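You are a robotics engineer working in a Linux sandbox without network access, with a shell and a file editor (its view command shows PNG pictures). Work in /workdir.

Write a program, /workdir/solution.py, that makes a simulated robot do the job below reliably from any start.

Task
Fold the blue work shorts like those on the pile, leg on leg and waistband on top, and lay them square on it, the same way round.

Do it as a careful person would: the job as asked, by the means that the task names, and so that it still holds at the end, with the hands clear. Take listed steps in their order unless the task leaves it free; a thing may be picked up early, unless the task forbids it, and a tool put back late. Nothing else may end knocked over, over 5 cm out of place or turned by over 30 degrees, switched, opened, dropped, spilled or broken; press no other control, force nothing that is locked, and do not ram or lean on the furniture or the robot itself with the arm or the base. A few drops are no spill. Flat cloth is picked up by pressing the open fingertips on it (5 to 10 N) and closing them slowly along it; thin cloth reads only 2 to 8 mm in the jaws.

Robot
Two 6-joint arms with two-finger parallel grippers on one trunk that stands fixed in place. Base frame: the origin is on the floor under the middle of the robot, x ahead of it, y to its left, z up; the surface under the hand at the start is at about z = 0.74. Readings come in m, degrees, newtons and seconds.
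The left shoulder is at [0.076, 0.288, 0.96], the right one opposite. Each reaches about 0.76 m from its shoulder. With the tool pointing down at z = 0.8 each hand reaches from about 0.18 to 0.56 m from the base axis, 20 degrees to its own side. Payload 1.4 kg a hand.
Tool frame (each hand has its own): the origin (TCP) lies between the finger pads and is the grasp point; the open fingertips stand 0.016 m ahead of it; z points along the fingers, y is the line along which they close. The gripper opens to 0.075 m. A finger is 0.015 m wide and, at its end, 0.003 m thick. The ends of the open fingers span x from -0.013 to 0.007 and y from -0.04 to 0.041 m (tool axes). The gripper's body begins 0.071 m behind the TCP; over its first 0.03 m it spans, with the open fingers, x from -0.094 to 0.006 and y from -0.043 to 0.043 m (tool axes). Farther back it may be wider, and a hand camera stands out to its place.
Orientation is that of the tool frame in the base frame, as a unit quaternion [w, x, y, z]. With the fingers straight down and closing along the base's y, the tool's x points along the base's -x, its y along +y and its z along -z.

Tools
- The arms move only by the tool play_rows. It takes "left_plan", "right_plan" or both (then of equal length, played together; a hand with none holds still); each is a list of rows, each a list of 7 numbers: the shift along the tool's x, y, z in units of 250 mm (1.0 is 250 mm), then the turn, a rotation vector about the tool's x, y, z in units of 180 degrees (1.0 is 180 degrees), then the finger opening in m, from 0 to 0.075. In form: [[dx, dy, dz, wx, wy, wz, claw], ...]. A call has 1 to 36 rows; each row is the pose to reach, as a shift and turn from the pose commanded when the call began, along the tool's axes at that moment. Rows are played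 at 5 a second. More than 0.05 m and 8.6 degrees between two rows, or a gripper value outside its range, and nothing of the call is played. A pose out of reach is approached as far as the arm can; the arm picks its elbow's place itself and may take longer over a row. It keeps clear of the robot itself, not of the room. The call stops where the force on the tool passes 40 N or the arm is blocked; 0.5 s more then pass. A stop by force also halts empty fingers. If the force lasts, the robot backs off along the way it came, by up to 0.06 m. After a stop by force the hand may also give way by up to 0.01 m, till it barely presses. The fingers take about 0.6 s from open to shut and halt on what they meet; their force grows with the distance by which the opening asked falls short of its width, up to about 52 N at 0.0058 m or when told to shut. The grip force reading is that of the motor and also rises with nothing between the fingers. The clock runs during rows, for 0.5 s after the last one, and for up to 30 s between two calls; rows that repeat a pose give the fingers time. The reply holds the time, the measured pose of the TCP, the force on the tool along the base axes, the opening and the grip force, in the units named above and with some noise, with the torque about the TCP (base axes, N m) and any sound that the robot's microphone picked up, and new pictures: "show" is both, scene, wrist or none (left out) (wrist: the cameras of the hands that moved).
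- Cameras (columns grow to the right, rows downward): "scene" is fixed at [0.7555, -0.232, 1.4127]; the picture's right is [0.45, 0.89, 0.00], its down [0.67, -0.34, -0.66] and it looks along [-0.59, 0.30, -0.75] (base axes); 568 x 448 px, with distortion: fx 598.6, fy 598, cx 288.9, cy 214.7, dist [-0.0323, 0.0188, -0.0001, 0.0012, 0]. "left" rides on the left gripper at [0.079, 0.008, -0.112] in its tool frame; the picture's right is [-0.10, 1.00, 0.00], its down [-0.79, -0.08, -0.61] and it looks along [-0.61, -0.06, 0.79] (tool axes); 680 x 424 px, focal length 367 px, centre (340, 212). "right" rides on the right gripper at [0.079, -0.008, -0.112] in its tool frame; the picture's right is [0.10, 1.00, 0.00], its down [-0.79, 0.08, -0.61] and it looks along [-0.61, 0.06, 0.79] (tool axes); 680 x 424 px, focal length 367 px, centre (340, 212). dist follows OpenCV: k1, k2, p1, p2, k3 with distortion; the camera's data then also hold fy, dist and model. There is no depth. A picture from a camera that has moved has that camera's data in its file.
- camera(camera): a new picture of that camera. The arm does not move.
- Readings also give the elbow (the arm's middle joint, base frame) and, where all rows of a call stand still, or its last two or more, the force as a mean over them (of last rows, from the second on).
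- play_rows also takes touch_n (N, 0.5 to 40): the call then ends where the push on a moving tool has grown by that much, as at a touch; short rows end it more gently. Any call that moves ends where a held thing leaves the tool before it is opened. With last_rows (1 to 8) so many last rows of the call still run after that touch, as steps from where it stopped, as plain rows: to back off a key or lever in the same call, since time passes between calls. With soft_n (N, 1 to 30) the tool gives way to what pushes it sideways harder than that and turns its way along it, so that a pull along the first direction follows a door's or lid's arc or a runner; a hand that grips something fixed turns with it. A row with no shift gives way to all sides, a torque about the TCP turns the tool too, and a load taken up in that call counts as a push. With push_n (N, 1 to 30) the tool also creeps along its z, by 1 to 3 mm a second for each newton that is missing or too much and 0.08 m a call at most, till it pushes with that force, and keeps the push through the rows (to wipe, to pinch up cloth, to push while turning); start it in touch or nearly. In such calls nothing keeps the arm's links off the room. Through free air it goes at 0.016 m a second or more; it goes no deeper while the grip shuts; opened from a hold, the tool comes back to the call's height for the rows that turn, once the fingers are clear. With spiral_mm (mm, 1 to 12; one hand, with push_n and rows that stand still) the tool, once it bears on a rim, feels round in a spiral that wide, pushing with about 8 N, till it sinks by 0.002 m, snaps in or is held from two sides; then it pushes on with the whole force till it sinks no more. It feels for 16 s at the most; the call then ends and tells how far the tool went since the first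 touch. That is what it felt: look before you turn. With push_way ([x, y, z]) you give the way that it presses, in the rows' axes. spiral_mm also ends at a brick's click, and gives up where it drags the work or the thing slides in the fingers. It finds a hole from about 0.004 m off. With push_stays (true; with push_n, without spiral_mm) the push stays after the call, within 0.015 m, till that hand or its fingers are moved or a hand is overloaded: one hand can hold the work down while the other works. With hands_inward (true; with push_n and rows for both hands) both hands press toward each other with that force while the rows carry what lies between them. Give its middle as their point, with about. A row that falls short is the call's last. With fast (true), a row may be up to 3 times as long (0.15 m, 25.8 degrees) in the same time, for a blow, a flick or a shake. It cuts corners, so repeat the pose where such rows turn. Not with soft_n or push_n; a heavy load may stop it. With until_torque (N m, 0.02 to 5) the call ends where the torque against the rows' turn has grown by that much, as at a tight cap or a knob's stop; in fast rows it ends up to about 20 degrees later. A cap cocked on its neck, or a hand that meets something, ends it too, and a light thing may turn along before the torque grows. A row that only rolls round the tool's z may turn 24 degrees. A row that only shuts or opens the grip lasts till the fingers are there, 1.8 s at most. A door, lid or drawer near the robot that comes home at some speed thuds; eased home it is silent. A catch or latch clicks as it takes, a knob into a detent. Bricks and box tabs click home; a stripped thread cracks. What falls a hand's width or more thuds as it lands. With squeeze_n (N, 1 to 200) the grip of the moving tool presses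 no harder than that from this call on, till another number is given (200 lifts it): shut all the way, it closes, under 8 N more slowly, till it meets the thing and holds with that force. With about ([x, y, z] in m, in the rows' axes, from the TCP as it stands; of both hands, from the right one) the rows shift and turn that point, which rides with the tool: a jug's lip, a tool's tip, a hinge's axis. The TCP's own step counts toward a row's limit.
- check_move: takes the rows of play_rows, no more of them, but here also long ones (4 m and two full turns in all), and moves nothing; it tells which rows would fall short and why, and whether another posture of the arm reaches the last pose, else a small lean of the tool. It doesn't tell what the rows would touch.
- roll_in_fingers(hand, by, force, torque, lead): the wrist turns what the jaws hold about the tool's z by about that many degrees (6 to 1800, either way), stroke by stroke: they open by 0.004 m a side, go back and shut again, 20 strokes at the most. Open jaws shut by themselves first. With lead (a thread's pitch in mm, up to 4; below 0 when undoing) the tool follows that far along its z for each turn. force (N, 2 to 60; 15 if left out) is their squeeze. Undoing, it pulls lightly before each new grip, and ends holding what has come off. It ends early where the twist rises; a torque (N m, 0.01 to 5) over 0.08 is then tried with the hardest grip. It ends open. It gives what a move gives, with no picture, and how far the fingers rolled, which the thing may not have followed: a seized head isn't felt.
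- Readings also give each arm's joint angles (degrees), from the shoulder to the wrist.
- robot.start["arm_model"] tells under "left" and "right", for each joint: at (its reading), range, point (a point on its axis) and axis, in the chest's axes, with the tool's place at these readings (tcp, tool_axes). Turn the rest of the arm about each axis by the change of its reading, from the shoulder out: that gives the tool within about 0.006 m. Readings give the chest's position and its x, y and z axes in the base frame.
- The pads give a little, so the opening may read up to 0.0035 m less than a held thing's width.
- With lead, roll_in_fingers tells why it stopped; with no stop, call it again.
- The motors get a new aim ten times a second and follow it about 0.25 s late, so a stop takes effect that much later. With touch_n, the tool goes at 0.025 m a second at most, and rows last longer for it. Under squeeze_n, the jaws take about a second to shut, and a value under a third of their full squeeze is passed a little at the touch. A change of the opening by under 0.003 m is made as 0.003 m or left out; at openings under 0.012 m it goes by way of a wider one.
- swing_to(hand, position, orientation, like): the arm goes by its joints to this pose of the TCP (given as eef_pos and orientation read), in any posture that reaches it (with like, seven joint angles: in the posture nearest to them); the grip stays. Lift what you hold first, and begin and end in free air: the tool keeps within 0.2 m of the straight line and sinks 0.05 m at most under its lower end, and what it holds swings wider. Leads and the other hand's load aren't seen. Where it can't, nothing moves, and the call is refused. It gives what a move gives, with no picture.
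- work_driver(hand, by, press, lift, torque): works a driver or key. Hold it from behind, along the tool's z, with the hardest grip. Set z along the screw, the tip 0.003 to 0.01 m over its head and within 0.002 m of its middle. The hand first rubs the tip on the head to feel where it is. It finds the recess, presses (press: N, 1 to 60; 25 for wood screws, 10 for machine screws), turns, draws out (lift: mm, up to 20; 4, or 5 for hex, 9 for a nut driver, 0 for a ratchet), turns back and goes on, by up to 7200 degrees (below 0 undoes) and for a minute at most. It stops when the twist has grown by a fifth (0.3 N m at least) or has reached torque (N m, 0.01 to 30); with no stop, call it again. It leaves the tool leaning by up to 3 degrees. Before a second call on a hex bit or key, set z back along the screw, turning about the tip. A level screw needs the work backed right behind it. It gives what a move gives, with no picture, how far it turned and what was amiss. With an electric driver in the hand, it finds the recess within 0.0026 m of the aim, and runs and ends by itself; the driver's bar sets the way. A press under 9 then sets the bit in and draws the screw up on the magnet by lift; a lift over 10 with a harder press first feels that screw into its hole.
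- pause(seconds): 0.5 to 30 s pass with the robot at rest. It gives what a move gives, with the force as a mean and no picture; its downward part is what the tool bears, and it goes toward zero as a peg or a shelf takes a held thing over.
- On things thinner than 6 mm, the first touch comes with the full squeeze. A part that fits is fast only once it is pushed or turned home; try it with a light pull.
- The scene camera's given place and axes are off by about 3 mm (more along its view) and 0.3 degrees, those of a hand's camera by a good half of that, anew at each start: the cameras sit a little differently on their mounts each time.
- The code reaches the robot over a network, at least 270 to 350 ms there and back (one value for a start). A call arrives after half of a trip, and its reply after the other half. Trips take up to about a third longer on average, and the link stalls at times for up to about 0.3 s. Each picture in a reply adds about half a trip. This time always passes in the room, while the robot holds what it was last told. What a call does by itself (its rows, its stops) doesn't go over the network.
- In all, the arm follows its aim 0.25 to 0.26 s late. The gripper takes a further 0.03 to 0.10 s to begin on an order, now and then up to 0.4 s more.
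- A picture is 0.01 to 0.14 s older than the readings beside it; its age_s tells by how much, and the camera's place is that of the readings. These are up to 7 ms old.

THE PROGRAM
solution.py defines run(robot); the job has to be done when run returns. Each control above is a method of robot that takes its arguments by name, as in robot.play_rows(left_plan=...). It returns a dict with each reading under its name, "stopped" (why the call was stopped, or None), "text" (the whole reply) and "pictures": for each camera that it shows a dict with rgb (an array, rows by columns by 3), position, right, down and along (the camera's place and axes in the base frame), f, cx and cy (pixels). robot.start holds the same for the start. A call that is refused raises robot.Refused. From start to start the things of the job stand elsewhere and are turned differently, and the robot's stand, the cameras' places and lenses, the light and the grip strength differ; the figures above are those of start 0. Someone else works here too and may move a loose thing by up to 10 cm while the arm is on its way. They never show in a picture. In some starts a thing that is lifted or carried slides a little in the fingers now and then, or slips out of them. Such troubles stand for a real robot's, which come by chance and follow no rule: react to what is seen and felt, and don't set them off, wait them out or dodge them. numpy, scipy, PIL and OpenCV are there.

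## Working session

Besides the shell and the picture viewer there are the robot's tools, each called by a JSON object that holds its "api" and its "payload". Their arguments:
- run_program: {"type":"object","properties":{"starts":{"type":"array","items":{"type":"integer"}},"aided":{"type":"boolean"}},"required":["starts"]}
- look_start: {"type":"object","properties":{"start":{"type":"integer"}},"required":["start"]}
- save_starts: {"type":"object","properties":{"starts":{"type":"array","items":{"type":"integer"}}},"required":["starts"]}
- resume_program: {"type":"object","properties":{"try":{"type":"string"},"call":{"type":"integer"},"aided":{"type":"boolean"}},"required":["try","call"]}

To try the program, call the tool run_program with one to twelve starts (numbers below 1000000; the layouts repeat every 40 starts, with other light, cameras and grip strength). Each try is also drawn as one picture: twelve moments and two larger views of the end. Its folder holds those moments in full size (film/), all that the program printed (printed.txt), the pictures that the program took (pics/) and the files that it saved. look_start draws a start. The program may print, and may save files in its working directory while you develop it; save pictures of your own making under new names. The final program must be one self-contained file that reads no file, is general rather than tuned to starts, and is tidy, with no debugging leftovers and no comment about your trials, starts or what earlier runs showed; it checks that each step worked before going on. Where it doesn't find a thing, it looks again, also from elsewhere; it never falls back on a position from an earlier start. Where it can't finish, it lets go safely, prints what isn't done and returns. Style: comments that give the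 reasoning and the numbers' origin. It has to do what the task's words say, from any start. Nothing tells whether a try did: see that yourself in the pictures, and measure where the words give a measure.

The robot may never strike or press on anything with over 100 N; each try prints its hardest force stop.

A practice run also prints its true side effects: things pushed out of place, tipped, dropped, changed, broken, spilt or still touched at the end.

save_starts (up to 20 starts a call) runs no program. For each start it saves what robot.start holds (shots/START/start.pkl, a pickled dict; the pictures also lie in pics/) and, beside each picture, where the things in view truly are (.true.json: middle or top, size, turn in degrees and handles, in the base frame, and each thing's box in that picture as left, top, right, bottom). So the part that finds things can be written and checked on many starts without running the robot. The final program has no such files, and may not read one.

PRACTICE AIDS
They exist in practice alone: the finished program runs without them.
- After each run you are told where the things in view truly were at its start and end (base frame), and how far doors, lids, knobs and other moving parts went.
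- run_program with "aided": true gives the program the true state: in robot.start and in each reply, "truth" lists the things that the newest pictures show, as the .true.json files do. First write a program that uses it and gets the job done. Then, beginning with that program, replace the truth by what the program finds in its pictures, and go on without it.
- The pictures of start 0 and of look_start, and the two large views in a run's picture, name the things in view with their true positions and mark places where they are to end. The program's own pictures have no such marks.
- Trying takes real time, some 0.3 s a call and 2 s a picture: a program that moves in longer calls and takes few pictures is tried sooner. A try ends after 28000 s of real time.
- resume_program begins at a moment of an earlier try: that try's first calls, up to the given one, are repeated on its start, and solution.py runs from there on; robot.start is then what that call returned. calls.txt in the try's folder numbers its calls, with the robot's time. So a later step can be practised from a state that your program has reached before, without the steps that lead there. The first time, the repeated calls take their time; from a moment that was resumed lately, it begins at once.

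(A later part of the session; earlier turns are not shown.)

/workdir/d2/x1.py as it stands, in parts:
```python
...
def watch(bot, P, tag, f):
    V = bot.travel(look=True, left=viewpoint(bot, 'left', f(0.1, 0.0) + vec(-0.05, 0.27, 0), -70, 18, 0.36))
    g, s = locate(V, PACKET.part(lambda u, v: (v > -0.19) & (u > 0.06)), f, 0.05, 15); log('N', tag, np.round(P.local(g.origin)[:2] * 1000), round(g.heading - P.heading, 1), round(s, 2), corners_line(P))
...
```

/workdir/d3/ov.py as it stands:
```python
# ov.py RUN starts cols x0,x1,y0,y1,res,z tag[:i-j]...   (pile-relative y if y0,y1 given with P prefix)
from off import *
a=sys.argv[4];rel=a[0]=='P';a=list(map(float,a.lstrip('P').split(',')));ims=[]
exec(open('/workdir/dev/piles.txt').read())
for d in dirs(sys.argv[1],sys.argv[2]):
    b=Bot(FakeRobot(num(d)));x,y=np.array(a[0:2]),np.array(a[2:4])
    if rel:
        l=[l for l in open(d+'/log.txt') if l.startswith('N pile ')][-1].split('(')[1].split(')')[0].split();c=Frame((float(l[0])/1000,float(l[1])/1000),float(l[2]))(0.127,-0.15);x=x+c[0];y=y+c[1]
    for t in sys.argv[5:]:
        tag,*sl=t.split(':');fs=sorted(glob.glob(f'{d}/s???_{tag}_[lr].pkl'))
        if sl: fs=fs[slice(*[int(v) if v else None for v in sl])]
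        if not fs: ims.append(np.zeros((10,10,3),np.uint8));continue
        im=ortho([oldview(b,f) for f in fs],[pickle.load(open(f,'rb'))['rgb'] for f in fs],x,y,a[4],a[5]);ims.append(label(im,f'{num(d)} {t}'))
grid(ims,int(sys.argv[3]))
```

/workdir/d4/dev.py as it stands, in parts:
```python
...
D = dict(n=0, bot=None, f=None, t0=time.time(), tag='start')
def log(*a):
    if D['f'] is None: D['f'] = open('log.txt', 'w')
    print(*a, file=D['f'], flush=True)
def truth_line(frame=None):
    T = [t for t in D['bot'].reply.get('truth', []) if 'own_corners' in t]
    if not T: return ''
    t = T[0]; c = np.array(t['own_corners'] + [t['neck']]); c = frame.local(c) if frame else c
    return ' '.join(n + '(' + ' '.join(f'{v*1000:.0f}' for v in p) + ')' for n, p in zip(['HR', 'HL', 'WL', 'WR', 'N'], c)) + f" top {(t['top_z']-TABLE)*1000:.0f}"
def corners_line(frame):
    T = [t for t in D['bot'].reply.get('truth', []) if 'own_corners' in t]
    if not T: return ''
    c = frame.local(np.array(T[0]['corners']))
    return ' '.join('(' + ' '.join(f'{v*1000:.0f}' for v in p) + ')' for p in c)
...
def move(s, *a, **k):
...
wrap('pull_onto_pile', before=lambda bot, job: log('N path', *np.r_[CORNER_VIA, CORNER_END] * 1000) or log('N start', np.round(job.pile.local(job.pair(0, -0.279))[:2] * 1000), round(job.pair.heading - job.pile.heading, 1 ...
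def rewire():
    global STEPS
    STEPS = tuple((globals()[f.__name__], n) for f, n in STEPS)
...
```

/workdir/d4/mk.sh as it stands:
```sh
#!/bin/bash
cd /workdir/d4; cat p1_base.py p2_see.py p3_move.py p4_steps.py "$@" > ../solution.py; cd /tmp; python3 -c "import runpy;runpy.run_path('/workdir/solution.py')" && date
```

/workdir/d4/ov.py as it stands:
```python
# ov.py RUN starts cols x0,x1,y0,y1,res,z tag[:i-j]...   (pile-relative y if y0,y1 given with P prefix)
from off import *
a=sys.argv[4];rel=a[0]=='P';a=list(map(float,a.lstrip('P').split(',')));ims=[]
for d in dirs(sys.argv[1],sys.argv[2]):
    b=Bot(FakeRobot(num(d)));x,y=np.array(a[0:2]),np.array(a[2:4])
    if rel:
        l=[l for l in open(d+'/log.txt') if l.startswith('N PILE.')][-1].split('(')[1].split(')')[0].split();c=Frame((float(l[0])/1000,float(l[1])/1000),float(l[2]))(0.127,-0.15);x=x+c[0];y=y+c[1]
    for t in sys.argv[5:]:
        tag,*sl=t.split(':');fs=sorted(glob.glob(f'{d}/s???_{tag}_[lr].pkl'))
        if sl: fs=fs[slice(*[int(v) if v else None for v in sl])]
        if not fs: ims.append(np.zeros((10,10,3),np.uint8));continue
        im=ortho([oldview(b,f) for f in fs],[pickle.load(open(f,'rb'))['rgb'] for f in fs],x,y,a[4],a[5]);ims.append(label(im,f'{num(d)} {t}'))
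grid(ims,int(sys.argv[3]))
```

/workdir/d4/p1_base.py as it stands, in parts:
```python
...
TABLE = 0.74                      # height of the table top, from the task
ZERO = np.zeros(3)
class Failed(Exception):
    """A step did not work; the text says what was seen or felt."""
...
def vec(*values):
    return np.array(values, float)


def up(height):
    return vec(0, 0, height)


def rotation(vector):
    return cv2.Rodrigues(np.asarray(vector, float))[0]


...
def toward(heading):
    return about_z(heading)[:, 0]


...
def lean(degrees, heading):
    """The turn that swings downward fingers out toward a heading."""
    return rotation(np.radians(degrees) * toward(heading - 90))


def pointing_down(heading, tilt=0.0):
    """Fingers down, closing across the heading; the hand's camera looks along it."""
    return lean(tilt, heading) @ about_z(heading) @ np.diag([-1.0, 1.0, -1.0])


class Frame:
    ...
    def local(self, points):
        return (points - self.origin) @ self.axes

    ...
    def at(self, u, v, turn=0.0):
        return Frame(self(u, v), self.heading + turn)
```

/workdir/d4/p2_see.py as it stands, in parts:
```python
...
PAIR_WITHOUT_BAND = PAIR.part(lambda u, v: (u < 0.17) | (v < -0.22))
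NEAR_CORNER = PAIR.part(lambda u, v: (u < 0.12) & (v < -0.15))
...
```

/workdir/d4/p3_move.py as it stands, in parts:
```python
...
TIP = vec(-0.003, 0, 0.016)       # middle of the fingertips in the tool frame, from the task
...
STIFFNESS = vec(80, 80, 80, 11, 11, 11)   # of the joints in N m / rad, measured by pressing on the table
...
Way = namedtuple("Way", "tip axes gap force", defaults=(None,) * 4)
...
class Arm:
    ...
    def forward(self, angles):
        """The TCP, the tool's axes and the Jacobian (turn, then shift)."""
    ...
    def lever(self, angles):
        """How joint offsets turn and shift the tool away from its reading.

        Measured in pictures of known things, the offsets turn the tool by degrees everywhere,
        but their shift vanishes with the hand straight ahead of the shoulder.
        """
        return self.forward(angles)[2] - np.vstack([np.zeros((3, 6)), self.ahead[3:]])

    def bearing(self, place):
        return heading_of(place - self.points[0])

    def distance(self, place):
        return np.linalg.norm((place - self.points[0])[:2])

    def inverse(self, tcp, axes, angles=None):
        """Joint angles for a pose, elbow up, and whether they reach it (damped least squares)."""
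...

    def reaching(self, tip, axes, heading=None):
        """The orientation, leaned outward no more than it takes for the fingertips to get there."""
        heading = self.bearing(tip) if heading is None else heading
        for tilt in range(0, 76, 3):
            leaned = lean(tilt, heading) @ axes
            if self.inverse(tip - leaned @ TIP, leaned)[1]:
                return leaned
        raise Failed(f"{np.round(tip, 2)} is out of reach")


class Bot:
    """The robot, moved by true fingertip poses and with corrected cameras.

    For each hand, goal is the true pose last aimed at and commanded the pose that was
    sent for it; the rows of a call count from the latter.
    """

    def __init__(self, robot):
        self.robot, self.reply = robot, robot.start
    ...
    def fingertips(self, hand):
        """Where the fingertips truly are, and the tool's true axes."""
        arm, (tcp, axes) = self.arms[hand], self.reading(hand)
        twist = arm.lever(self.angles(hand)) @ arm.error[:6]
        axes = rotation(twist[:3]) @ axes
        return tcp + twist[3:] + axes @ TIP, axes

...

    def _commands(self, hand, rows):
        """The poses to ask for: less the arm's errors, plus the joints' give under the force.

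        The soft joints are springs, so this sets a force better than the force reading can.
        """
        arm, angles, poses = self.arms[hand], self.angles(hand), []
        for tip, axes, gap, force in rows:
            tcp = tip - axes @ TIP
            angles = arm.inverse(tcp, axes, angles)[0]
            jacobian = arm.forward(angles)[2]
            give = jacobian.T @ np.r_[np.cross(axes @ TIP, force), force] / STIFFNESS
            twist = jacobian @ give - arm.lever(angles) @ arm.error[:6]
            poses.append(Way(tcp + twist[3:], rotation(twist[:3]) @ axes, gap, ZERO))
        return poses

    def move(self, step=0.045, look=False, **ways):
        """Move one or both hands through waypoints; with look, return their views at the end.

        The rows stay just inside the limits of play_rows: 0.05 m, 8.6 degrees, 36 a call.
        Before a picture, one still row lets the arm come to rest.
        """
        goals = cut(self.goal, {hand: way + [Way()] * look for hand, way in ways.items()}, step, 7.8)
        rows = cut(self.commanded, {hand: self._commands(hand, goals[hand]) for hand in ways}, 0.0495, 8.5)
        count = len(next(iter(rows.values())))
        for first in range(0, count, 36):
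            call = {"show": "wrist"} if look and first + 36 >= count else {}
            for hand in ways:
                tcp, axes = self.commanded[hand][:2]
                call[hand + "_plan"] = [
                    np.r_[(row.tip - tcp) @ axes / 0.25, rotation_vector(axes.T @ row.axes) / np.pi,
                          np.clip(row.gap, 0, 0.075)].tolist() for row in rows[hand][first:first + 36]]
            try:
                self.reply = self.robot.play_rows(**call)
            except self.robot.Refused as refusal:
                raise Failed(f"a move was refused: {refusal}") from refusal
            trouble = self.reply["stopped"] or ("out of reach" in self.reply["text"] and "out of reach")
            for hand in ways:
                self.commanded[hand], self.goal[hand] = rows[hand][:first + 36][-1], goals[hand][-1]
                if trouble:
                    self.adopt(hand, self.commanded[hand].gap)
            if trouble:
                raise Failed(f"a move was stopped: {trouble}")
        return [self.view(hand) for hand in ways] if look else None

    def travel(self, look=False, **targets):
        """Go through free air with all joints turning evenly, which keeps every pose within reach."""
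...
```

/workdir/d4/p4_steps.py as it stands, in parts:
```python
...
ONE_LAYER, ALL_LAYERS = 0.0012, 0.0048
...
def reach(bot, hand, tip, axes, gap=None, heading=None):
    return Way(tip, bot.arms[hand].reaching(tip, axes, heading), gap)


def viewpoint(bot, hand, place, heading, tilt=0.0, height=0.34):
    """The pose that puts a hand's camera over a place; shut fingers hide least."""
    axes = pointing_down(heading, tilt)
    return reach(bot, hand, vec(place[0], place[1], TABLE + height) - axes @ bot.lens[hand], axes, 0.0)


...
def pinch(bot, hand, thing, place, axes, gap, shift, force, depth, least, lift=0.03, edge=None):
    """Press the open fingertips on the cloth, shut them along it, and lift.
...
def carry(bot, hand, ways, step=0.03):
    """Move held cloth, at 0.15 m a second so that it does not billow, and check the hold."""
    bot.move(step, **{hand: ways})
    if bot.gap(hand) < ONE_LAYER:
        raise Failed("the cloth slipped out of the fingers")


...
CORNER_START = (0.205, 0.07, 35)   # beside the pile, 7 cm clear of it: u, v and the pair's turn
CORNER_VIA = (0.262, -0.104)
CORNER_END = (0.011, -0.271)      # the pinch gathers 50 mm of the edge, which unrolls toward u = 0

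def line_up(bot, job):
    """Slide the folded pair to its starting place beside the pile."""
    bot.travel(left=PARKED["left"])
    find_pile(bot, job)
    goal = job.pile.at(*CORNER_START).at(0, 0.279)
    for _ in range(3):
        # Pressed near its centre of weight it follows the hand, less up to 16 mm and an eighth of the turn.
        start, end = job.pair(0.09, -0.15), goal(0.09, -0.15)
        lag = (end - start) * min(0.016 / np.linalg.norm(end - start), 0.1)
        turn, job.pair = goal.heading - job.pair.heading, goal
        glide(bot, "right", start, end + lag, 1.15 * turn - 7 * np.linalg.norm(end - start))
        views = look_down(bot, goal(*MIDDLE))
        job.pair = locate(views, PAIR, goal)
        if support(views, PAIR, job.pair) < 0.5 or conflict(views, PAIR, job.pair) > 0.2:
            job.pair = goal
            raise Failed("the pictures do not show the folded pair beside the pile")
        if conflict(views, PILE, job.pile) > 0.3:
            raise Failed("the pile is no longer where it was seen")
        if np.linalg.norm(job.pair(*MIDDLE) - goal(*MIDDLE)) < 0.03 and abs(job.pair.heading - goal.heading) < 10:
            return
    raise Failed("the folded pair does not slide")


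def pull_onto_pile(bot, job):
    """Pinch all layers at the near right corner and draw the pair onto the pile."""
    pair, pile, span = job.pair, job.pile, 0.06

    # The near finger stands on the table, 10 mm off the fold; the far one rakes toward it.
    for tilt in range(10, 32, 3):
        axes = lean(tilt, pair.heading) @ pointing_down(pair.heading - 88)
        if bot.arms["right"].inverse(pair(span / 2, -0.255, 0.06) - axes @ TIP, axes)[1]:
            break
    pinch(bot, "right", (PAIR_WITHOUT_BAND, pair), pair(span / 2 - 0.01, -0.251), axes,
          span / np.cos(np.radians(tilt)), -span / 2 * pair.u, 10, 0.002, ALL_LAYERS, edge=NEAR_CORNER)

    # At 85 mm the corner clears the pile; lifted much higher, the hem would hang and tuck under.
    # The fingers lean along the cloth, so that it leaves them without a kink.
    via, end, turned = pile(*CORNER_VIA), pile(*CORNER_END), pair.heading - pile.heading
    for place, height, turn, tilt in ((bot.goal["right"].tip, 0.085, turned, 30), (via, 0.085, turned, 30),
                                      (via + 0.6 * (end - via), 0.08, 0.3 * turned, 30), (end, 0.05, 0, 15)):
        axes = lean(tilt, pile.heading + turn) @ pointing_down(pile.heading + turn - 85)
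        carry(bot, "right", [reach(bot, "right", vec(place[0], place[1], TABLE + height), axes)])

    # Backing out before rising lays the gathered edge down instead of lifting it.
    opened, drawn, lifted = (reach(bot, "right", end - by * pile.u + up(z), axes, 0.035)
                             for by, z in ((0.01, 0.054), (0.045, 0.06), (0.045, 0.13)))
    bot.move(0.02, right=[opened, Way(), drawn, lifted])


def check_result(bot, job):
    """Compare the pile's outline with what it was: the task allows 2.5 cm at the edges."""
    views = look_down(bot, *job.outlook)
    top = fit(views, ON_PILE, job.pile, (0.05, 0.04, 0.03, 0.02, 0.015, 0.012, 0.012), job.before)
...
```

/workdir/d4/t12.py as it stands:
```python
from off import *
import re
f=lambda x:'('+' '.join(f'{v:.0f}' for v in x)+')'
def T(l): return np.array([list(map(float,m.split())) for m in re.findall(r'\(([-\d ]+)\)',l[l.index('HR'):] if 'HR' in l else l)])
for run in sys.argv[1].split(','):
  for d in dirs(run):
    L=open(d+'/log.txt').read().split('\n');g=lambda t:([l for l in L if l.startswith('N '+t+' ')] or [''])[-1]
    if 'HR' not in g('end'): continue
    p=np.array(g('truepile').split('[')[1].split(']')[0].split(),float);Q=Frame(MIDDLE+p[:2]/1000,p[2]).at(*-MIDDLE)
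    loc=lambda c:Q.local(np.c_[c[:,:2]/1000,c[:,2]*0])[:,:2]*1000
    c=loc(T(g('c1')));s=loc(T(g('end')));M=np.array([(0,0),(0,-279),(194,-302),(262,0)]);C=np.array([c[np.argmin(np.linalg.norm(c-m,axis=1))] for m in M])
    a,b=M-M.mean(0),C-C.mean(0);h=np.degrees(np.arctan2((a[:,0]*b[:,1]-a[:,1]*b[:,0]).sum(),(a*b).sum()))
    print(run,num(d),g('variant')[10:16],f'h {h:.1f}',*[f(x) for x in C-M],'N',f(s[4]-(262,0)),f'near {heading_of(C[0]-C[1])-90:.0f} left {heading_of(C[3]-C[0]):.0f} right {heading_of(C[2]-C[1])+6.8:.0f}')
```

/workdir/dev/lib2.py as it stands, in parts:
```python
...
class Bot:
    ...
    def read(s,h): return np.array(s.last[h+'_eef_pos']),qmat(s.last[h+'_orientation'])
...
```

```bash
cd /workdir/d4; mkdir -p old8; cp p*.py dev.py old8/; python3 - <<'E'
import re
s=open('p3_move.py').read()
old=s[s.index('    def reaching(self'):s.index('class Bot:')]
new='''    def command(self, tip, axes, force=ZERO, angles=None):
        """The TCP and axes to ask for: less the arm's errors, plus the joints' give under a force.

        The soft joints are springs, so this sets a force better than the force reading can.
        """
        tcp = tip - axes @ TIP
        angles = self.inverse(tcp, axes, angles)[0]
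        jacobian = self.forward(angles)[2]
        give = jacobian.T @ np.r_[np.cross(axes @ TIP, force), force] / STIFFNESS
        twist = jacobian @ give - self.lever(angles) @ self.error[:6]
        return tcp + twist[3:], rotation(twist[:3]) @ axes, angles

    def reaching(self, tip, axes, heading=None):
        """The orientation, leaned outward no more than it takes for the fingertips to get there."""
        heading = self.bearing(tip) if heading is None else heading
        for tilt in range(0, 76, 3):
            leaned = lean(tilt, heading) @ axes
            if self.inverse(*self.command(tip, leaned))[1]:
                return leaned
        raise Failed(f"{np.round(tip, 2)} is out of reach")


'''
s=s.replace(old,new)
old=s[s.index('    def _commands(self'):s.index('    def move(self')]
new='''    def _commands(self, hand, rows):
        angles, poses = self.angles(hand), []
        for tip, axes, gap, force in rows:
            tcp, axes, angles = self.arms[hand].command(tip, axes, force, angles)
            poses.append(Way(tcp, axes, gap, ZERO))
        return poses

'''
s=s.replace(old,new)
open('p3_move.py','w').write(s)

s=open('p4_steps.py').read()
s=s.replace('''    goal = job.pile.at(*CORNER_START).at(0, 0.279)
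''','''
    # The pinch needs a nearly upright hand, which reaches 0.49 m: by a far pile the pair starts nearer.
    u, v, turn = CORNER_START
    nearer = np.clip(bot.arms["right"].distance(job.pile(u, v)) - 0.49, 0, 0.04)
    goal = job.pile.at(u - nearer, v, turn).at(0, 0.279)
''')
s=s.replace("less up to 16 mm and an eighth of the turn.","less up to 16 mm and a little of the turn.").replace("1.15 * turn - 7","1.08 * turn - 7")
old=s[s.index('def pull_onto_pile'):s.index('    # Backing out before rising')]
new='''def pull_onto_pile(bot, job):
    """Pinch all layers at the near right corner and draw the pair onto the pile."""
    pair, pile, span = job.pair, job.pile, 0.06

    # The near finger stands on the table, 8 mm off the fold; the far one rakes toward it.
    # A lean of 10 degrees raises that one by the thickness of the pressed pair.
    place = pair(span / 2 - 0.008, -0.251)
    axes = lean(10, pair.heading) @ pointing_down(pair.heading - 88)
    axes = bot.arms["right"].reaching(place + up(0.06), axes, pair.heading)
    pinch(bot, "right", (PAIR_WITHOUT_BAND, pair), place, axes, span / -axes[2, 2], -span / 2 * pair.u,
          10, 0.002, ALL_LAYERS, edge=NEAR_CORNER)

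    # At 85 mm the corner clears the pile; lifted much higher, the hem would hang and tuck under.
    # The fingers lean along the cloth, so that it leaves them without a kink.
    via, end, turned = pile(*CORNER_VIA), pile(*CORNER_END, 0.05), pair.heading - pile.heading
    bot.travel(left=viewpoint(bot, "left", pile(0.2, 0.42), pile.heading - 90, -10, 0.38))
    for place, height, turn, tilt in ((bot.goal["right"].tip, 0.085, turned, 30), (via, 0.085, turned, 30),
                                      (via + 0.3 * (end - via), 0.083, 0.65 * turned, 30),
                                      (via + 0.6 * (end - via), 0.08, 0.3 * turned, 30), (end, 0.05, 0, 15)):
        axes = lean(tilt, pile.heading + turn) @ pointing_down(pile.heading + turn - 85)
        carry(bot, "right", [reach(bot, "right", vec(place[0], place[1], TABLE + height), axes)])
        watch(bot, job)

    # The cloth's drag holds the soft arm back by 1 to 3 cm; the reading tells by how much.
    end = end + (end - bot.fingertips("right")[0]) * (1, 1, 0)
    carry(bot, "right", [reach(bot, "right", end, axes)])
    watch(bot, job)

'''
s=s.replace(old,new)
s=s.replace("for by, z in ((0.01, 0.054), (0.045, 0.06), (0.045, 0.13)))","for by, z in ((0.01, 0.004), (0.045, 0.01), (0.045, 0.08)))")
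s=s.replace("CORNER_END = (0.011, -0.271)  ","CORNER_END = (0.021, -0.261)  ")
open('p4_steps.py','w').write(s)
s=open('dev.py').read()
s=s.replace("def rewire():","""def watch(bot, job):
    bot.move(look=True, left=[Way()]); P = job.pile
    log('N drag', np.round(P.local(bot.fingertips('right')[0]) * 1000), truth_line(P), 'C', corners_line(P))
def rewire():""")
open('dev.py','w').write(s)
E
./mk.sh dev.py; time python3 dry.py 19,25,22,15,0,17,3,11
```

```text
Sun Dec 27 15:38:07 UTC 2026
start 19
Trouble while laying it on the pile: [ 0.69 -0.14  0.98] is out of reach.
Trouble while laying it on the pile: [ 0.69 -0.14  0.98] is out of reach.
Trouble while laying it on the pile: [ 0.69 -0.14  0.98] is out of reach.
Trouble while laying it on the pile: [ 0.69 -0.14  0.98] is out of reach.
Trouble while laying it on the pile: [ 0.69 -0.14  0.98] is out of reach.
Not done: laying it on the pile, getting it square.
  clock 424 0
start 25
The shorts are folded and lie square on the pile.
  clock 207 0
start 22
The shorts are folded and lie square on the pile.
  clock 215 0
start 15
The shorts are folded and lie square on the pile.
  clock 208 0
start 0
The shorts are folded and lie square on the pile.
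  clock 208 0
start 17
The shorts are folded and lie square on the pile.
  clock 204 0
start 3
The shorts are folded and lie square on the pile.
  clock 215 0
start 11
The shorts are folded and lie square on the pile.
  clock 205 0<string>:972: RuntimeWarning: divide by zero encountered in scalar divide

real	0m35.673s
user	0m35.558s
sys	0m0.268s
```

```bash
cd /workdir/d4; python3 - <<'E'
s=open('p4_steps.py').read()
s=s.replace("lag = (end - start) * min(0.016 / np.linalg.norm(end - start), 0.1)","lag = (end - start) * 0.016 / max(np.linalg.norm(end - start), 0.16)")
s=s.replace('''    bot.travel(left=viewpoint(bot, "left", pile(0.2, 0.42), pile.heading - 90, -10, 0.38))
''','''    left, seen = bot.arms["left"], pile(0.2, 0.12)
    spot = seen - max(0.2, left.distance(seen) - 0.42) * toward(left.bearing(seen))
    bot.travel(left=viewpoint(bot, "left", spot, left.bearing(seen), -10, 0.38))
''')
open('p4_steps.py','w').write(s)
E
./mk.sh dev.py; python3 dry.py 19,25,22,15,0,17,3,11; tail -22 /tmp/dry/log.txt | cut -c1-200; cat /workdir/dev/piles.txt
```

```text
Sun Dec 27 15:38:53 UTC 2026
start 19
The shorts are folded and lie square on the pile.
  clock 216 0
start 25
The shorts are folded and lie square on the pile.
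  clock 206 0
start 22
The shorts are folded and lie square on the pile.
  clock 215 0
start 15
The shorts are folded and lie square on the pile.
  clock 208 0
start 0
The shorts are folded and lie square on the pile.
  clock 207 0
start 17
The shorts are folded and lie square on the pile.
  clock 206 0
start 3
The shorts are folded and lie square on the pile.
  clock 215 0
start 11
The shorts are folded and lie square on the pile.
  clock 206 0
[176.9|4] pull_onto_pile/watch |l [311 -99 980] e[0 0 0] F[0 0 0] g0.0 q[58 42 43 78 90 1]
N drag [182.  88.  85.]  C 
[179.2|4] pull_onto_pile/carry |r [ 469 -433 825] e[0 0 0] F[0 0 0] g8.0 q[-31 39 91 39 62 19]
[180.5|4] pull_onto_pile/watch |l [311 -99 980] e[0 0 0] F[0 0 0] g0.0 q[58 42 43 78 90 1]
N drag [ 262. -104.   85.]  C 
[182.0|4] pull_onto_pile/carry |r [ 400 -485 823] e[0 0 0] F[0 0 0] g8.0 q[-43 30 106 33 62 19]
[183.3|4] pull_onto_pile/watch |l [311 -99 980] e[0 0 0] F[0 0 0] g0.0 q[58 42 43 78 90 1]
N drag [ 190. -151.   83.]  C 
[184.8|4] pull_onto_pile/carry |r [ 330 -536 820] e[0 0 0] F[0 0 0] g8.0 q[-57 26 113 30 62 17]
[186.1|4] pull_onto_pile/watch |l [311 -99 980] e[0 0 0] F[0 0 0] g0.0 q[58 42 43 78 90 1]
N drag [ 117. -198.   80.]  C 
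[188.0|4] pull_onto_pile/carry |r [ 237 -604 790] e[0 0 0] F[0 0 0] g8.0 q[-69 32 107 37 76 14]
[189.3|4] pull_onto_pile/watch |l [311 -99 980] e[0 0 0] F[0 0 0] g0.0 q[58 42 43 78 90 1]
N drag [  21. -261.   50.]  C 
[190.4|4] pull_onto_pile/carry |r [ 237 -604 790] e[0 0 0] F[0 0 0] g8.0 q[-69 32 107 37 76 14]
[191.7|4] pull_onto_pile/watch |l [311 -99 980] e[0 0 0] F[0 0 0] g0.0 q[58 42 43 78 90 1]
N drag [  21. -261.   50.]  C 
[194.2|4] pull_onto_pile |r [ 192 -607 870] e[0 0 0] F[0 0 0] g35.0 q[-75 22 101 54 75 7]
[197.1|4] check_result/look_down |r [ 381 -425 1021] e[0 0 0] F[0 0 0] g0.0 q[-39 16 80 83 67 62]
[202.4|4] check_result/look_down |r [ 297 -530 1021] e[0 0 0] F[0 0 0] g0.0 q[-26 13 84 83 113 -61]
[206.1|4] finish/let_go |l [300 360 950] e[0 0 0] F[0 0 0] g0.0 q[ -7 -4 111 72 87 -72] |r [ 300 -360 950] e[0 0 0] F[0 0 0] g0.0 q[ -7 -4 111 72 87 -72]
N said The shorts are folded and lie square on the pile.
PILES={0: (0.446, -0.565, -101.0), 1: (0.381, -0.431, -101.0), 2: (0.376, -0.523, -94.0), 3: (0.398, -0.614, -81.0), 4: (0.372, -0.513, -93.0), 5: (0.382, -0.572, -75.0), 6: (0.388, -0.521, -95.0), 7: (0.412, -0.501, -89.0), 8: (0.441, -0.465, -77.0), 9: (0.402, -0.512, -90.0), 10: (0.395, -0.617, -88.0), 11: (0.333, -0.494, -89.0), 13: (0.4, -0.506, -89.0), 14: (0.452, -0.412, -73.0), 21: (0.425, -0.629, -88.0), 23: (0.407, -0.531, -91.0), 24: (0.39, -0.56, -107.0), 26: (0.401, -0.494, -97.0), 29: (0.417, -0.55, -81.0), 30: (0.401, -0.491, -96.0), 31: (0.366, -0.589, -93.0), 32: (0.403, -0.397, -91.0), 33: (0.336, -0.47, -88.0), 34: (0.425, -0.456, -86.0), 39: (0.434, -0.422, -80.0)}
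```

```bash
cd /workdir/d4; python3 - <<'E'
s=open('p4_steps.py').read()
s=s.replace('''    bot.travel(left=viewpoint(bot, "left", spot, left.bearing(seen), -10, 0.38))
''','')
s=s.replace('''        watch(bot, job)

    # The cloth''','''        if place is via:
            bot.travel(left=viewpoint(bot, "left", spot, left.bearing(seen), -10, 0.38))
        watch(bot, job)

    # The cloth''')
open('p4_steps.py','w').write(s)
s=open('dev.py').read()
s=s.replace("    bot.move(look=True, left=[Way()]); P = job.pile\n","    P = job.pile; D['w'] = D.get('w', 0) + 1\n    if D['w'] in (2, 3, 4): bot.move(look=True, left=[Way()])\n")
open('dev.py','w').write(s)
E
./mk.sh dev.py; python3 dry.py 19,32,14,11; sed -n '/^def pull_onto_pile/,/^def check_result/p' p4_steps.py
```

```text
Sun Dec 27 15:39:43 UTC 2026
start 19
The shorts are folded and lie square on the pile.
  clock 212 0
start 32
The shorts are folded and lie square on the pile.
  clock 207 0
start 14
The shorts are folded and lie square on the pile.
  clock 206 0
start 11
The shorts are folded and lie square on the pile.
  clock 202 0
def pull_onto_pile(bot, job):
    """Pinch all layers at the near right corner and draw the pair onto the pile."""
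    pair, pile, span = job.pair, job.pile, 0.06

    # The near finger stands on the table, 8 mm off the fold; the far one rakes toward it.
    # A lean of 10 degrees raises that one by the thickness of the pressed pair.
    place = pair(span / 2 - 0.008, -0.251)
    axes = lean(10, pair.heading) @ pointing_down(pair.heading - 88)
    axes = bot.arms["right"].reaching(place + up(0.06), axes, pair.heading)
    pinch(bot, "right", (PAIR_WITHOUT_BAND, pair), place, axes, span / -axes[2, 2], -span / 2 * pair.u,
          10, 0.002, ALL_LAYERS, edge=NEAR_CORNER)

    # At 85 mm the corner clears the pile; lifted much higher, the hem would hang and tuck under.
    # The fingers lean along the cloth, so that it leaves them without a kink.
    via, end, turned = pile(*CORNER_VIA), pile(*CORNER_END, 0.05), pair.heading - pile.heading
    left, seen = bot.arms["left"], pile(0.2, 0.12)
    spot = seen - max(0.2, left.distance(seen) - 0.42) * toward(left.bearing(seen))
    for place, height, turn, tilt in ((bot.goal["right"].tip, 0.085, turned, 30), (via, 0.085, turned, 30),
                                      (via + 0.3 * (end - via), 0.083, 0.65 * turned, 30),
                                      (via + 0.6 * (end - via), 0.08, 0.3 * turned, 30), (end, 0.05, 0, 15)):
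        axes = lean(tilt, pile.heading + turn) @ pointing_down(pile.heading + turn - 85)
        carry(bot, "right", [reach(bot, "right", vec(place[0], place[1], TABLE + height), axes)])
        if place is via:
            bot.travel(left=viewpoint(bot, "left", spot, left.bearing(seen), -10, 0.38))
        watch(bot, job)

    # The cloth's drag holds the soft arm back by 1 to 3 cm; the reading tells by how much.
    end = end + (end - bot.fingertips("right")[0]) * (1, 1, 0)
    carry(bot, "right", [reach(bot, "right", end, axes)])
    watch(bot, job)

    # Backing out before rising lays the gathered edge down instead of lifting it.
    opened, drawn, lifted = (reach(bot, "right", end - by * pile.u + up(z), axes, 0.035)
                             for by, z in ((0.01, 0.004), (0.045, 0.01), (0.045, 0.08)))
    bot.move(0.02, right=[opened, Way(), drawn, lifted])


def check_result(bot, job):
```

{"api": "run_program", "payload": {"starts": [179,219,185,225,115,154,80,144,192,199,62,132], "aided": true}}

```text
start 179: the program ran to its end; ended at 226 s after 72 calls; force stops 0; side effects: none; picture: runs/024_start179/film.png
truly, at the start (base frame, m): blue work shorts middle [0.476, -0.1, 0.743], its own corners (two of the hem, then the upper outer ends) [[0.735, -0.4, 0.746], [0.691, 0.233, 0.746], [0.221, 0.081, 0.747], [0.249, -0.311, 0.751]], the middle of its top edge [0.235, -0.117, 0.742], 100% lying open; folded blue shorts middle [0.466, -0.62, 0.764], turned -109.0 degrees; folded blue shorts middle [0.458, -0.604, 0.748], turned -112.0 degrees
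truly, at the end (base frame, m): blue work shorts middle [0.454, -0.595, 0.781], its own corners (two of the hem, then the upper outer ends) [[0.473, -0.783, 0.775], [0.47, -0.778, 0.789], [0.593, -0.676, 0.779], [0.566, -0.695, 0.785]], the middle of its top edge [0.631, -0.522, 0.801], 31% lying open; folded blue shorts middle [0.466, -0.62, 0.764], turned -109.0 degrees; folded blue shorts middle [0.458, -0.604, 0.748], turned -112.0 degrees
The shorts are folded and lie square on the pile.

start 219: the program ran to its end; ended at 239 s after 72 calls; force stops 0; side effects: none; picture: runs/024_start219/film.png
truly, at the start (base frame, m): blue work shorts middle [0.476, -0.1, 0.743], its own corners (two of the hem, then the upper outer ends) [[0.735, -0.4, 0.746], [0.691, 0.233, 0.746], [0.221, 0.081, 0.747], [0.249, -0.311, 0.751]], the middle of its top edge [0.235, -0.117, 0.742], 100% lying open; folded blue shorts middle [0.466, -0.62, 0.764], turned -109.0 degrees; folded blue shorts middle [0.458, -0.604, 0.748], turned -112.0 degrees
truly, at the end (base frame, m): blue work shorts middle [0.454, -0.598, 0.782], its own corners (two of the hem, then the upper outer ends) [[0.486, -0.79, 0.772], [0.472, -0.784, 0.79], [0.589, -0.668, 0.78], [0.561, -0.699, 0.781]], the middle of its top edge [0.622, -0.529, 0.8], 31% lying open; folded blue shorts middle [0.466, -0.62, 0.764], turned -109.0 degrees; folded blue shorts middle [0.458, -0.604, 0.748], turned -112.0 degrees
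The shorts are folded and lie square on the pile.

start 185: the program ran to its end; ended at 215 s after 70 calls; force stops 0; side effects: none; picture: runs/024_start185/film.png
truly, at the start (base frame, m): blue work shorts middle [0.426, 0.0, 0.743], its own corners (two of the hem, then the upper outer ends) [[0.685, -0.3, 0.746], [0.641, 0.333, 0.746], [0.171, 0.181, 0.747], [0.199, -0.211, 0.751]], the middle of its top edge [0.185, -0.017, 0.742], 100% lying open; folded blue shorts middle [0.454, -0.515, 0.764], turned -112.0 degrees; folded blue shorts middle [0.449, -0.497, 0.748], turned -114.0 degrees
truly, at the end (base frame, m): blue work shorts middle [0.439, -0.486, 0.781], its own corners (two of the hem, then the upper outer ends) [[0.471, -0.674, 0.774], [0.453, -0.67, 0.792], [0.576, -0.564, 0.78], [0.545, -0.591, 0.78]], the middle of its top edge [0.611, -0.418, 0.803], 31% lying open; folded blue shorts middle [0.454, -0.515, 0.764], turned -112.0 degrees; folded blue shorts middle [0.449, -0.497, 0.748], turned -114.0 degrees
The shorts are folded and lie square on the pile.

start 225: the program ran to its end; ended at 229 s after 74 calls; force stops 0; side effects: none; picture: runs/024_start225/film.png
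truly, at the start (base frame, m): blue work shorts middle [0.426, 0.0, 0.743], its own corners (two of the hem, then the upper outer ends) [[0.685, -0.3, 0.746], [0.641, 0.333, 0.746], [0.171, 0.181, 0.747], [0.199, -0.211, 0.751]], the middle of its top edge [0.185, -0.017, 0.742], 100% lying open; folded blue shorts middle [0.454, -0.515, 0.764], turned -112.0 degrees; folded blue shorts middle [0.449, -0.497, 0.748], turned -114.0 degrees
truly, at the end (base frame, m): blue work shorts middle [0.436, -0.49, 0.781], its own corners (two of the hem, then the upper outer ends) [[0.46, -0.681, 0.775], [0.443, -0.678, 0.788], [0.568, -0.574, 0.781], [0.54, -0.592, 0.789]], the middle of its top edge [0.612, -0.421, 0.802], 31% lying open; folded blue shorts middle [0.454, -0.515, 0.764], turned -112.0 degrees; folded blue shorts middle [0.449, -0.497, 0.748], turned -114.0 degrees
The shorts are folded and lie square on the pile.

start 115: the program ran to its end; ended at 245 s after 75 calls; force stops 0; side effects: none; picture: runs/024_start115/film.png
truly, at the start (base frame, m): blue work shorts middle [0.476, -0.1, 0.743], its own corners (two of the hem, then the upper outer ends) [[0.735, -0.4, 0.746], [0.691, 0.233, 0.746], [0.221, 0.081, 0.747], [0.249, -0.311, 0.751]], the middle of its top edge [0.235, -0.117, 0.742], 100% lying open
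truly, at the end (base frame, m): blue work shorts middle [0.408, -0.615, 0.782], its own corners (two of the hem, then the upper outer ends) [[0.514, -0.772, 0.77], [0.51, -0.771, 0.794], [0.561, -0.639, 0.775], [0.544, -0.661, 0.786]], the middle of its top edge [0.536, -0.48, 0.8], 30% lying open; folded blue shorts middle [0.413, -0.632, 0.764], turned -81.0 degrees; folded blue shorts middle [0.396, -0.631, 0.748], turned -83.0 degrees
Trouble while laying leg on leg: the pictures do not show the right leg.
The shorts are folded and lie square on the pile.

start 154: the program ran to its end; ended at 213 s after 70 calls; force stops 0; side effects: none; picture: runs/024_start154/film.png
truly, at the start (base frame, m): blue work shorts middle [0.426, 0.05, 0.743], its own corners (two of the hem, then the upper outer ends) [[0.685, -0.25, 0.746], [0.641, 0.383, 0.746], [0.171, 0.231, 0.747], [0.199, -0.161, 0.751]], the middle of its top edge [0.185, 0.033, 0.742], 100% lying open
truly, at the end (base frame, m): blue work shorts middle [0.409, -0.446, 0.782], its own corners (two of the hem, then the upper outer ends) [[0.505, -0.61, 0.773], [0.501, -0.602, 0.794], [0.565, -0.474, 0.775], [0.545, -0.499, 0.782]], the middle of its top edge [0.543, -0.314, 0.801], 30% lying open; folded blue shorts middle [0.425, -0.456, 0.764], turned -86.0 degrees; folded blue shorts middle [0.406, -0.457, 0.748], turned -88.0 degrees
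The shorts are folded and lie square on the pile.

start 80: the program ran to its end; ended at 224 s after 70 calls; force stops 0; side effects: none; picture: runs/024_start80/film.png
truly, at the start (base frame, m): blue work shorts middle [0.476, -0.05, 0.743], its own corners (two of the hem, then the upper outer ends) [[0.735, -0.35, 0.746], [0.691, 0.283, 0.746], [0.221, 0.131, 0.747], [0.249, -0.261, 0.751]], the middle of its top edge [0.235, -0.067, 0.742], 100% lying open
truly, at the end (base frame, m): blue work shorts middle [0.431, -0.538, 0.781], its own corners (two of the hem, then the upper outer ends) [[0.493, -0.724, 0.772], [0.474, -0.718, 0.794], [0.577, -0.586, 0.773], [0.546, -0.63, 0.782]], the middle of its top edge [0.585, -0.451, 0.797], 31% lying open; folded blue shorts middle [0.446, -0.565, 0.764], turned -101.0 degrees; folded blue shorts middle [0.431, -0.554, 0.748], turned -104.0 degrees
The shorts are folded and lie square on the pile.

start 144: the program ran to its end; ended at 220 s after 70 calls; force stops 0; side effects: none; picture: runs/024_start144/film.png
truly, at the start (base frame, m): blue work shorts middle [0.426, 0.0, 0.743], its own corners (two of the hem, then the upper outer ends) [[0.685, -0.3, 0.746], [0.641, 0.333, 0.746], [0.171, 0.181, 0.747], [0.199, -0.211, 0.751]], the middle of its top edge [0.185, -0.017, 0.742], 100% lying open
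truly, at the end (base frame, m): blue work shorts middle [0.377, -0.535, 0.781], its own corners (two of the hem, then the upper outer ends) [[0.399, -0.723, 0.775], [0.39, -0.728, 0.782], [0.515, -0.619, 0.776], [0.491, -0.63, 0.784]], the middle of its top edge [0.552, -0.456, 0.801], 31% lying open; folded blue shorts middle [0.39, -0.56, 0.764], turned -107.0 degrees; folded blue shorts middle [0.381, -0.544, 0.748], turned -110.0 degrees
The shorts are folded and lie square on the pile.

start 192: the program ran to its end; ended at 227 s after 72 calls; force stops 0; side effects: none; picture: runs/024_start192/film.png
truly, at the start (base frame, m): blue work shorts middle [0.426, 0.1, 0.743], its own corners (two of the hem, then the upper outer ends) [[0.685, -0.2, 0.746], [0.641, 0.433, 0.746], [0.171, 0.281, 0.747], [0.199, -0.111, 0.751]], the middle of its top edge [0.185, 0.083, 0.742], 100% lying open; folded blue shorts middle [0.403, -0.397, 0.764], turned -91.0 degrees; folded blue shorts middle [0.383, -0.397, 0.748], turned -94.0 degrees
truly, at the end (base frame, m): blue work shorts middle [0.38, -0.38, 0.781], its own corners (two of the hem, then the upper outer ends) [[0.467, -0.553, 0.774], [0.46, -0.56, 0.779], [0.533, -0.414, 0.775], [0.513, -0.433, 0.788]], the middle of its top edge [0.516, -0.254, 0.802], 31% lying open; folded blue shorts middle [0.403, -0.397, 0.764], turned -91.0 degrees; folded blue shorts middle [0.383, -0.397, 0.748], turned -94.0 degrees
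The shorts are folded and lie square on the pile.

start 199: the program ran to its end; ended at 225 s after 72 calls; force stops 0; side effects: none; picture: runs/024_start199/film.png
truly, at the start (base frame, m): blue work shorts middle [0.476, 0.1, 0.743], its own corners (two of the hem, then the upper outer ends) [[0.735, -0.2, 0.746], [0.691, 0.433, 0.746], [0.221, 0.281, 0.747], [0.249, -0.111, 0.751]], the middle of its top edge [0.235, 0.083, 0.742], 100% lying open
truly, at the end (base frame, m): blue work shorts middle [0.406, -0.407, 0.781], its own corners (two of the hem, then the upper outer ends) [[0.529, -0.554, 0.774], [0.514, -0.565, 0.781], [0.567, -0.41, 0.774], [0.552, -0.434, 0.786]], the middle of its top edge [0.518, -0.254, 0.801], 31% lying open; folded blue shorts middle [0.434, -0.422, 0.764], turned -80.0 degrees; folded blue shorts middle [0.416, -0.421, 0.748], turned -83.0 degrees
The shorts are folded and lie square on the pile.

start 62: the program ran to its end; ended at 227 s after 72 calls; force stops 0; side effects: none; picture: runs/024_start62/film.png
truly, at the start (base frame, m): blue work shorts middle [0.426, -0.1, 0.743], its own corners (two of the hem, then the upper outer ends) [[0.685, -0.4, 0.746], [0.641, 0.233, 0.746], [0.171, 0.081, 0.747], [0.199, -0.311, 0.751]], the middle of its top edge [0.185, -0.117, 0.742], 100% lying open; folded blue shorts middle [0.382, -0.611, 0.764], turned -76.0 degrees; folded blue shorts middle [0.364, -0.608, 0.748], turned -79.0 degrees
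truly, at the end (base frame, m): blue work shorts middle [0.37, -0.59, 0.782], its own corners (two of the hem, then the upper outer ends) [[0.486, -0.739, 0.774], [0.477, -0.742, 0.791], [0.532, -0.58, 0.777], [0.516, -0.62, 0.785]], the middle of its top edge [0.482, -0.438, 0.802], 31% lying open; folded blue shorts middle [0.382, -0.611, 0.764], turned -76.0 degrees; folded blue shorts middle [0.364, -0.608, 0.748], turned -79.0 degrees
The shorts are folded and lie square on the pile.

start 132: the program ran to its end; ended at 228 s after 70 calls; force stops 0; side effects: none; picture: runs/024_start132/film.png
truly, at the start (base frame, m): blue work shorts middle [0.426, 0.05, 0.743], its own corners (two of the hem, then the upper outer ends) [[0.685, -0.25, 0.746], [0.641, 0.383, 0.746], [0.171, 0.231, 0.747], [0.199, -0.161, 0.751]], the middle of its top edge [0.185, 0.033, 0.742], 100% lying open; folded blue shorts middle [0.393, -0.484, 0.764], turned -71.0 degrees; folded blue shorts middle [0.371, -0.479, 0.748], turned -74.0 degrees
truly, at the end (base frame, m): blue work shorts middle [0.378, -0.483, 0.781], its own corners (two of the hem, then the upper outer ends) [[0.501, -0.625, 0.767], [0.495, -0.631, 0.792], [0.539, -0.477, 0.774], [0.524, -0.498, 0.795]], the middle of its top edge [0.481, -0.32, 0.799], 31% lying open; folded blue shorts middle [0.393, -0.484, 0.764], turned -71.0 degrees; folded blue shorts middle [0.371, -0.479, 0.748], turned -74.0 degrees
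The shorts are folded and lie square on the pile.
```

```bash
cd /workdir/d4; python3 sm.py 024 gt | grep -v "lie square"; python3 t12.py 024; python3 t17.py 024 | cut -c1-150; python3 ov.py 024 all 4 P-0.22,0.22,-0.23,0.23,0.0012,0.045 checkresult
```

```text
62 gaps 3.2 3.6 8.7 7.4 stops 0 [204. 72.] 36.0 [ 8 -3 -1 10] t [ 8 6 -1]
80 gaps 6.7 3.4 12.9 5.9 stops 0 [191. 69.] 35.5 [ 0 3 5 13] t [-1 7 2]
115 gaps 4.6 3.8 7.6 7.8 stops 0 [203. 75.] 35.7 [ 15 -10 0 16] t [13 1 -3]
      N said Trouble while laying leg on leg: the pictures do not show the right leg.
      N said resume at laying leg on leg
132 gaps 5.2 4.0 8.8 6.4 stops 0 [210. 79.] 36.7 [ -2 -18 -2 19] t [ 1 -10 -3]
144 gaps 6.6 3.2 10.9 6.9 stops 0 [209. 71.] 36.7 [-6 -7 0 7] t [-6 1 -2]
154 gaps 5.5 3.2 7.8 6.9 stops 0 [203. 77.] 35.2 [-1 -5 1 4] t [ 0 -5 0]
179 gaps 8.0 2.2 8.6 6.0 stops 0 [162. 70.] 34.8 [-4 1 2 8] t [-5 3 0]
185 gaps 7.2 3.2 8.0 7.4 stops 0 [168. 76.] 36.3 [-7 4 5 21] t [-8 5 5]
192 gaps 4.4 3.6 7.2 8.0 stops 0 [199. 76.] 34.1 [-7 -8 2 13] t [-6 0 1]
199 gaps 4.8 6.0 8.8 7.1 stops 0 [197. 80.] 34.2 [-9 -3 4 18] t [-7 5 3]
219 gaps 8.3 3.3 7.6 7.6 stops 0 [163. 74.] 35.3 [-1 -3 3 8] t [-2 -3 2]
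225 gaps 8.1 3.4 8.6 6.5 stops 1 [170. 78.] 37.1 [-8 -5 3 17] t [-8 1 2]
024 62  h -1.0 (9 8) (3 9) (7 2) (12 6) N (8 -7) near -1 left -0 right -2
024 80  h 2.0 (-4 6) (-4 3) (14 4) (-12 13) N (-16 -13) near -0 left 1 right 1
024 115  h -3.3 (21 10) (-2 12) (15 -3) (18 -10) N (14 -20) near -5 left -4 right -4
024 132  h -3.4 (9 -2) (-6 1) (-6 -18) (8 -18) N (5 -24) near -3 left -3 right -5
024 144  h -1.7 (-1 6) (-5 6) (-14 -10) (-2 3) N (-6 -4) near -1 left -1 right -5
024 154  h -0.5 (-2 -3) (-5 0) (6 -8) (1 -8) N (-3 -18) near -1 left -1 right -2
024 179  h 0.4 (-8 3) (-3 3) (-3 -1) (-4 6) N (-6 -5) near 1 left 1 right -1
024 185  h 4.6 (-22 -6) (-4 -4) (13 10) (-19 14) N (-22 -2) near 4 left 4 right 4
024 192  h 1.4 (-5 -3) (-6 0) (4 -4) (-16 4) N (-20 -6) near -0 left 1 right -1
024 199  h 2.9 (-17 -2) (-3 5) (8 5) (-15 8) N (-19 -0) near 3 left 2 right 0
024 219  h 2.0 (-7 -12) (-5 -2) (12 -3) (-8 2) N (-13 -14) near 0 left 3 right 0
024 225  h 2.2 (-15 -3) (-6 -1) (4 -1) (-17 4) N (-20 -4) near 2 left 1 right 0
024 62 hover fit [-6. -1.] -4.1 sup 0.62 truecorner [  -1. -279.    6.] pressed mid in F [  20. -251.    4.] shut [  14. -253.    8.] ['8.2', '7.4']
024 80 hover fit [-7. -8.] -1.2 sup 0.85 truecorner [  -6. -285.    6.] pressed mid in F [  19. -250.    2.] shut [  10. -247.    3.] ['6.7', '5.9']
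024 115 hover fit [-7.  2.] -4.0 sup 0.69 truecorner [  -1. -272.   18.] pressed mid in F [  22. -252.    3.] shut [  14. -251.    4.] ['8.4', '7.8']
024 132 hover fit [-5. -5.] -1.0 sup 0.69 truecorner [  10. -294.    2.] pressed mid in F [  19. -250.    5.] shut [  13. -247.   10.] ['7.5', '6.4']
024 144 hover fit [-4. -6.] 0.4 sup 0.77 truecorner [  10. -287.    2.] pressed mid in F [  17. -249.    3.] shut [  13. -251.    7.] ['7.4', '6.9']
024 154 hover fit [-5. -4.] 0.1 sup 0.77 truecorner [  -4. -277.   17.] pressed mid in F [  19. -249.    2.] shut [  10. -247.    4.] ['7.2', '6.9']
024 179 hover fit [-5. -5.] -0.0 sup 0.85 truecorner [   6. -288.    3.] pressed mid in F [  19. -250.    1.] shut [  14. -247.    5.] ['6.1', '6.0']
024 185 hover fit [-4. -4.] -0.5 sup 0.77 truecorner [  -3. -279.   14.] pressed mid in F [  18. -249.    3.] shut [  13. -247.    6.] ['8.2', '7.4']
024 192 hover fit [-5. -3.] -1.8 sup 0.77 truecorner [  -3. -277.   12.] pressed mid in F [  17. -250.    3.] shut [  14. -249.    6.] ['8.8', '8.0']
024 199 hover fit [-1. -5.] 1.1 sup 0.69 truecorner [   1. -279.   18.] pressed mid in F [  18. -249.    3.] shut [  12. -249.    5.] ['7.3', '7.1']
024 219 hover fit [-10.  -7.] -2.6 sup 0.85 truecorner [  -9. -282.   11.] pressed mid in F [  20. -249.    2.] shut [  12. -246.    3.] ['7.9', '7.6'
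024 225 hover fit [-3. -5.] -0.0 sup 0.77 truecorner [  -2. -280.   16.] pressed mid in F [  21. -253.    3.] shut [  15. -251.    5.] ['6.7', '6.5']
```

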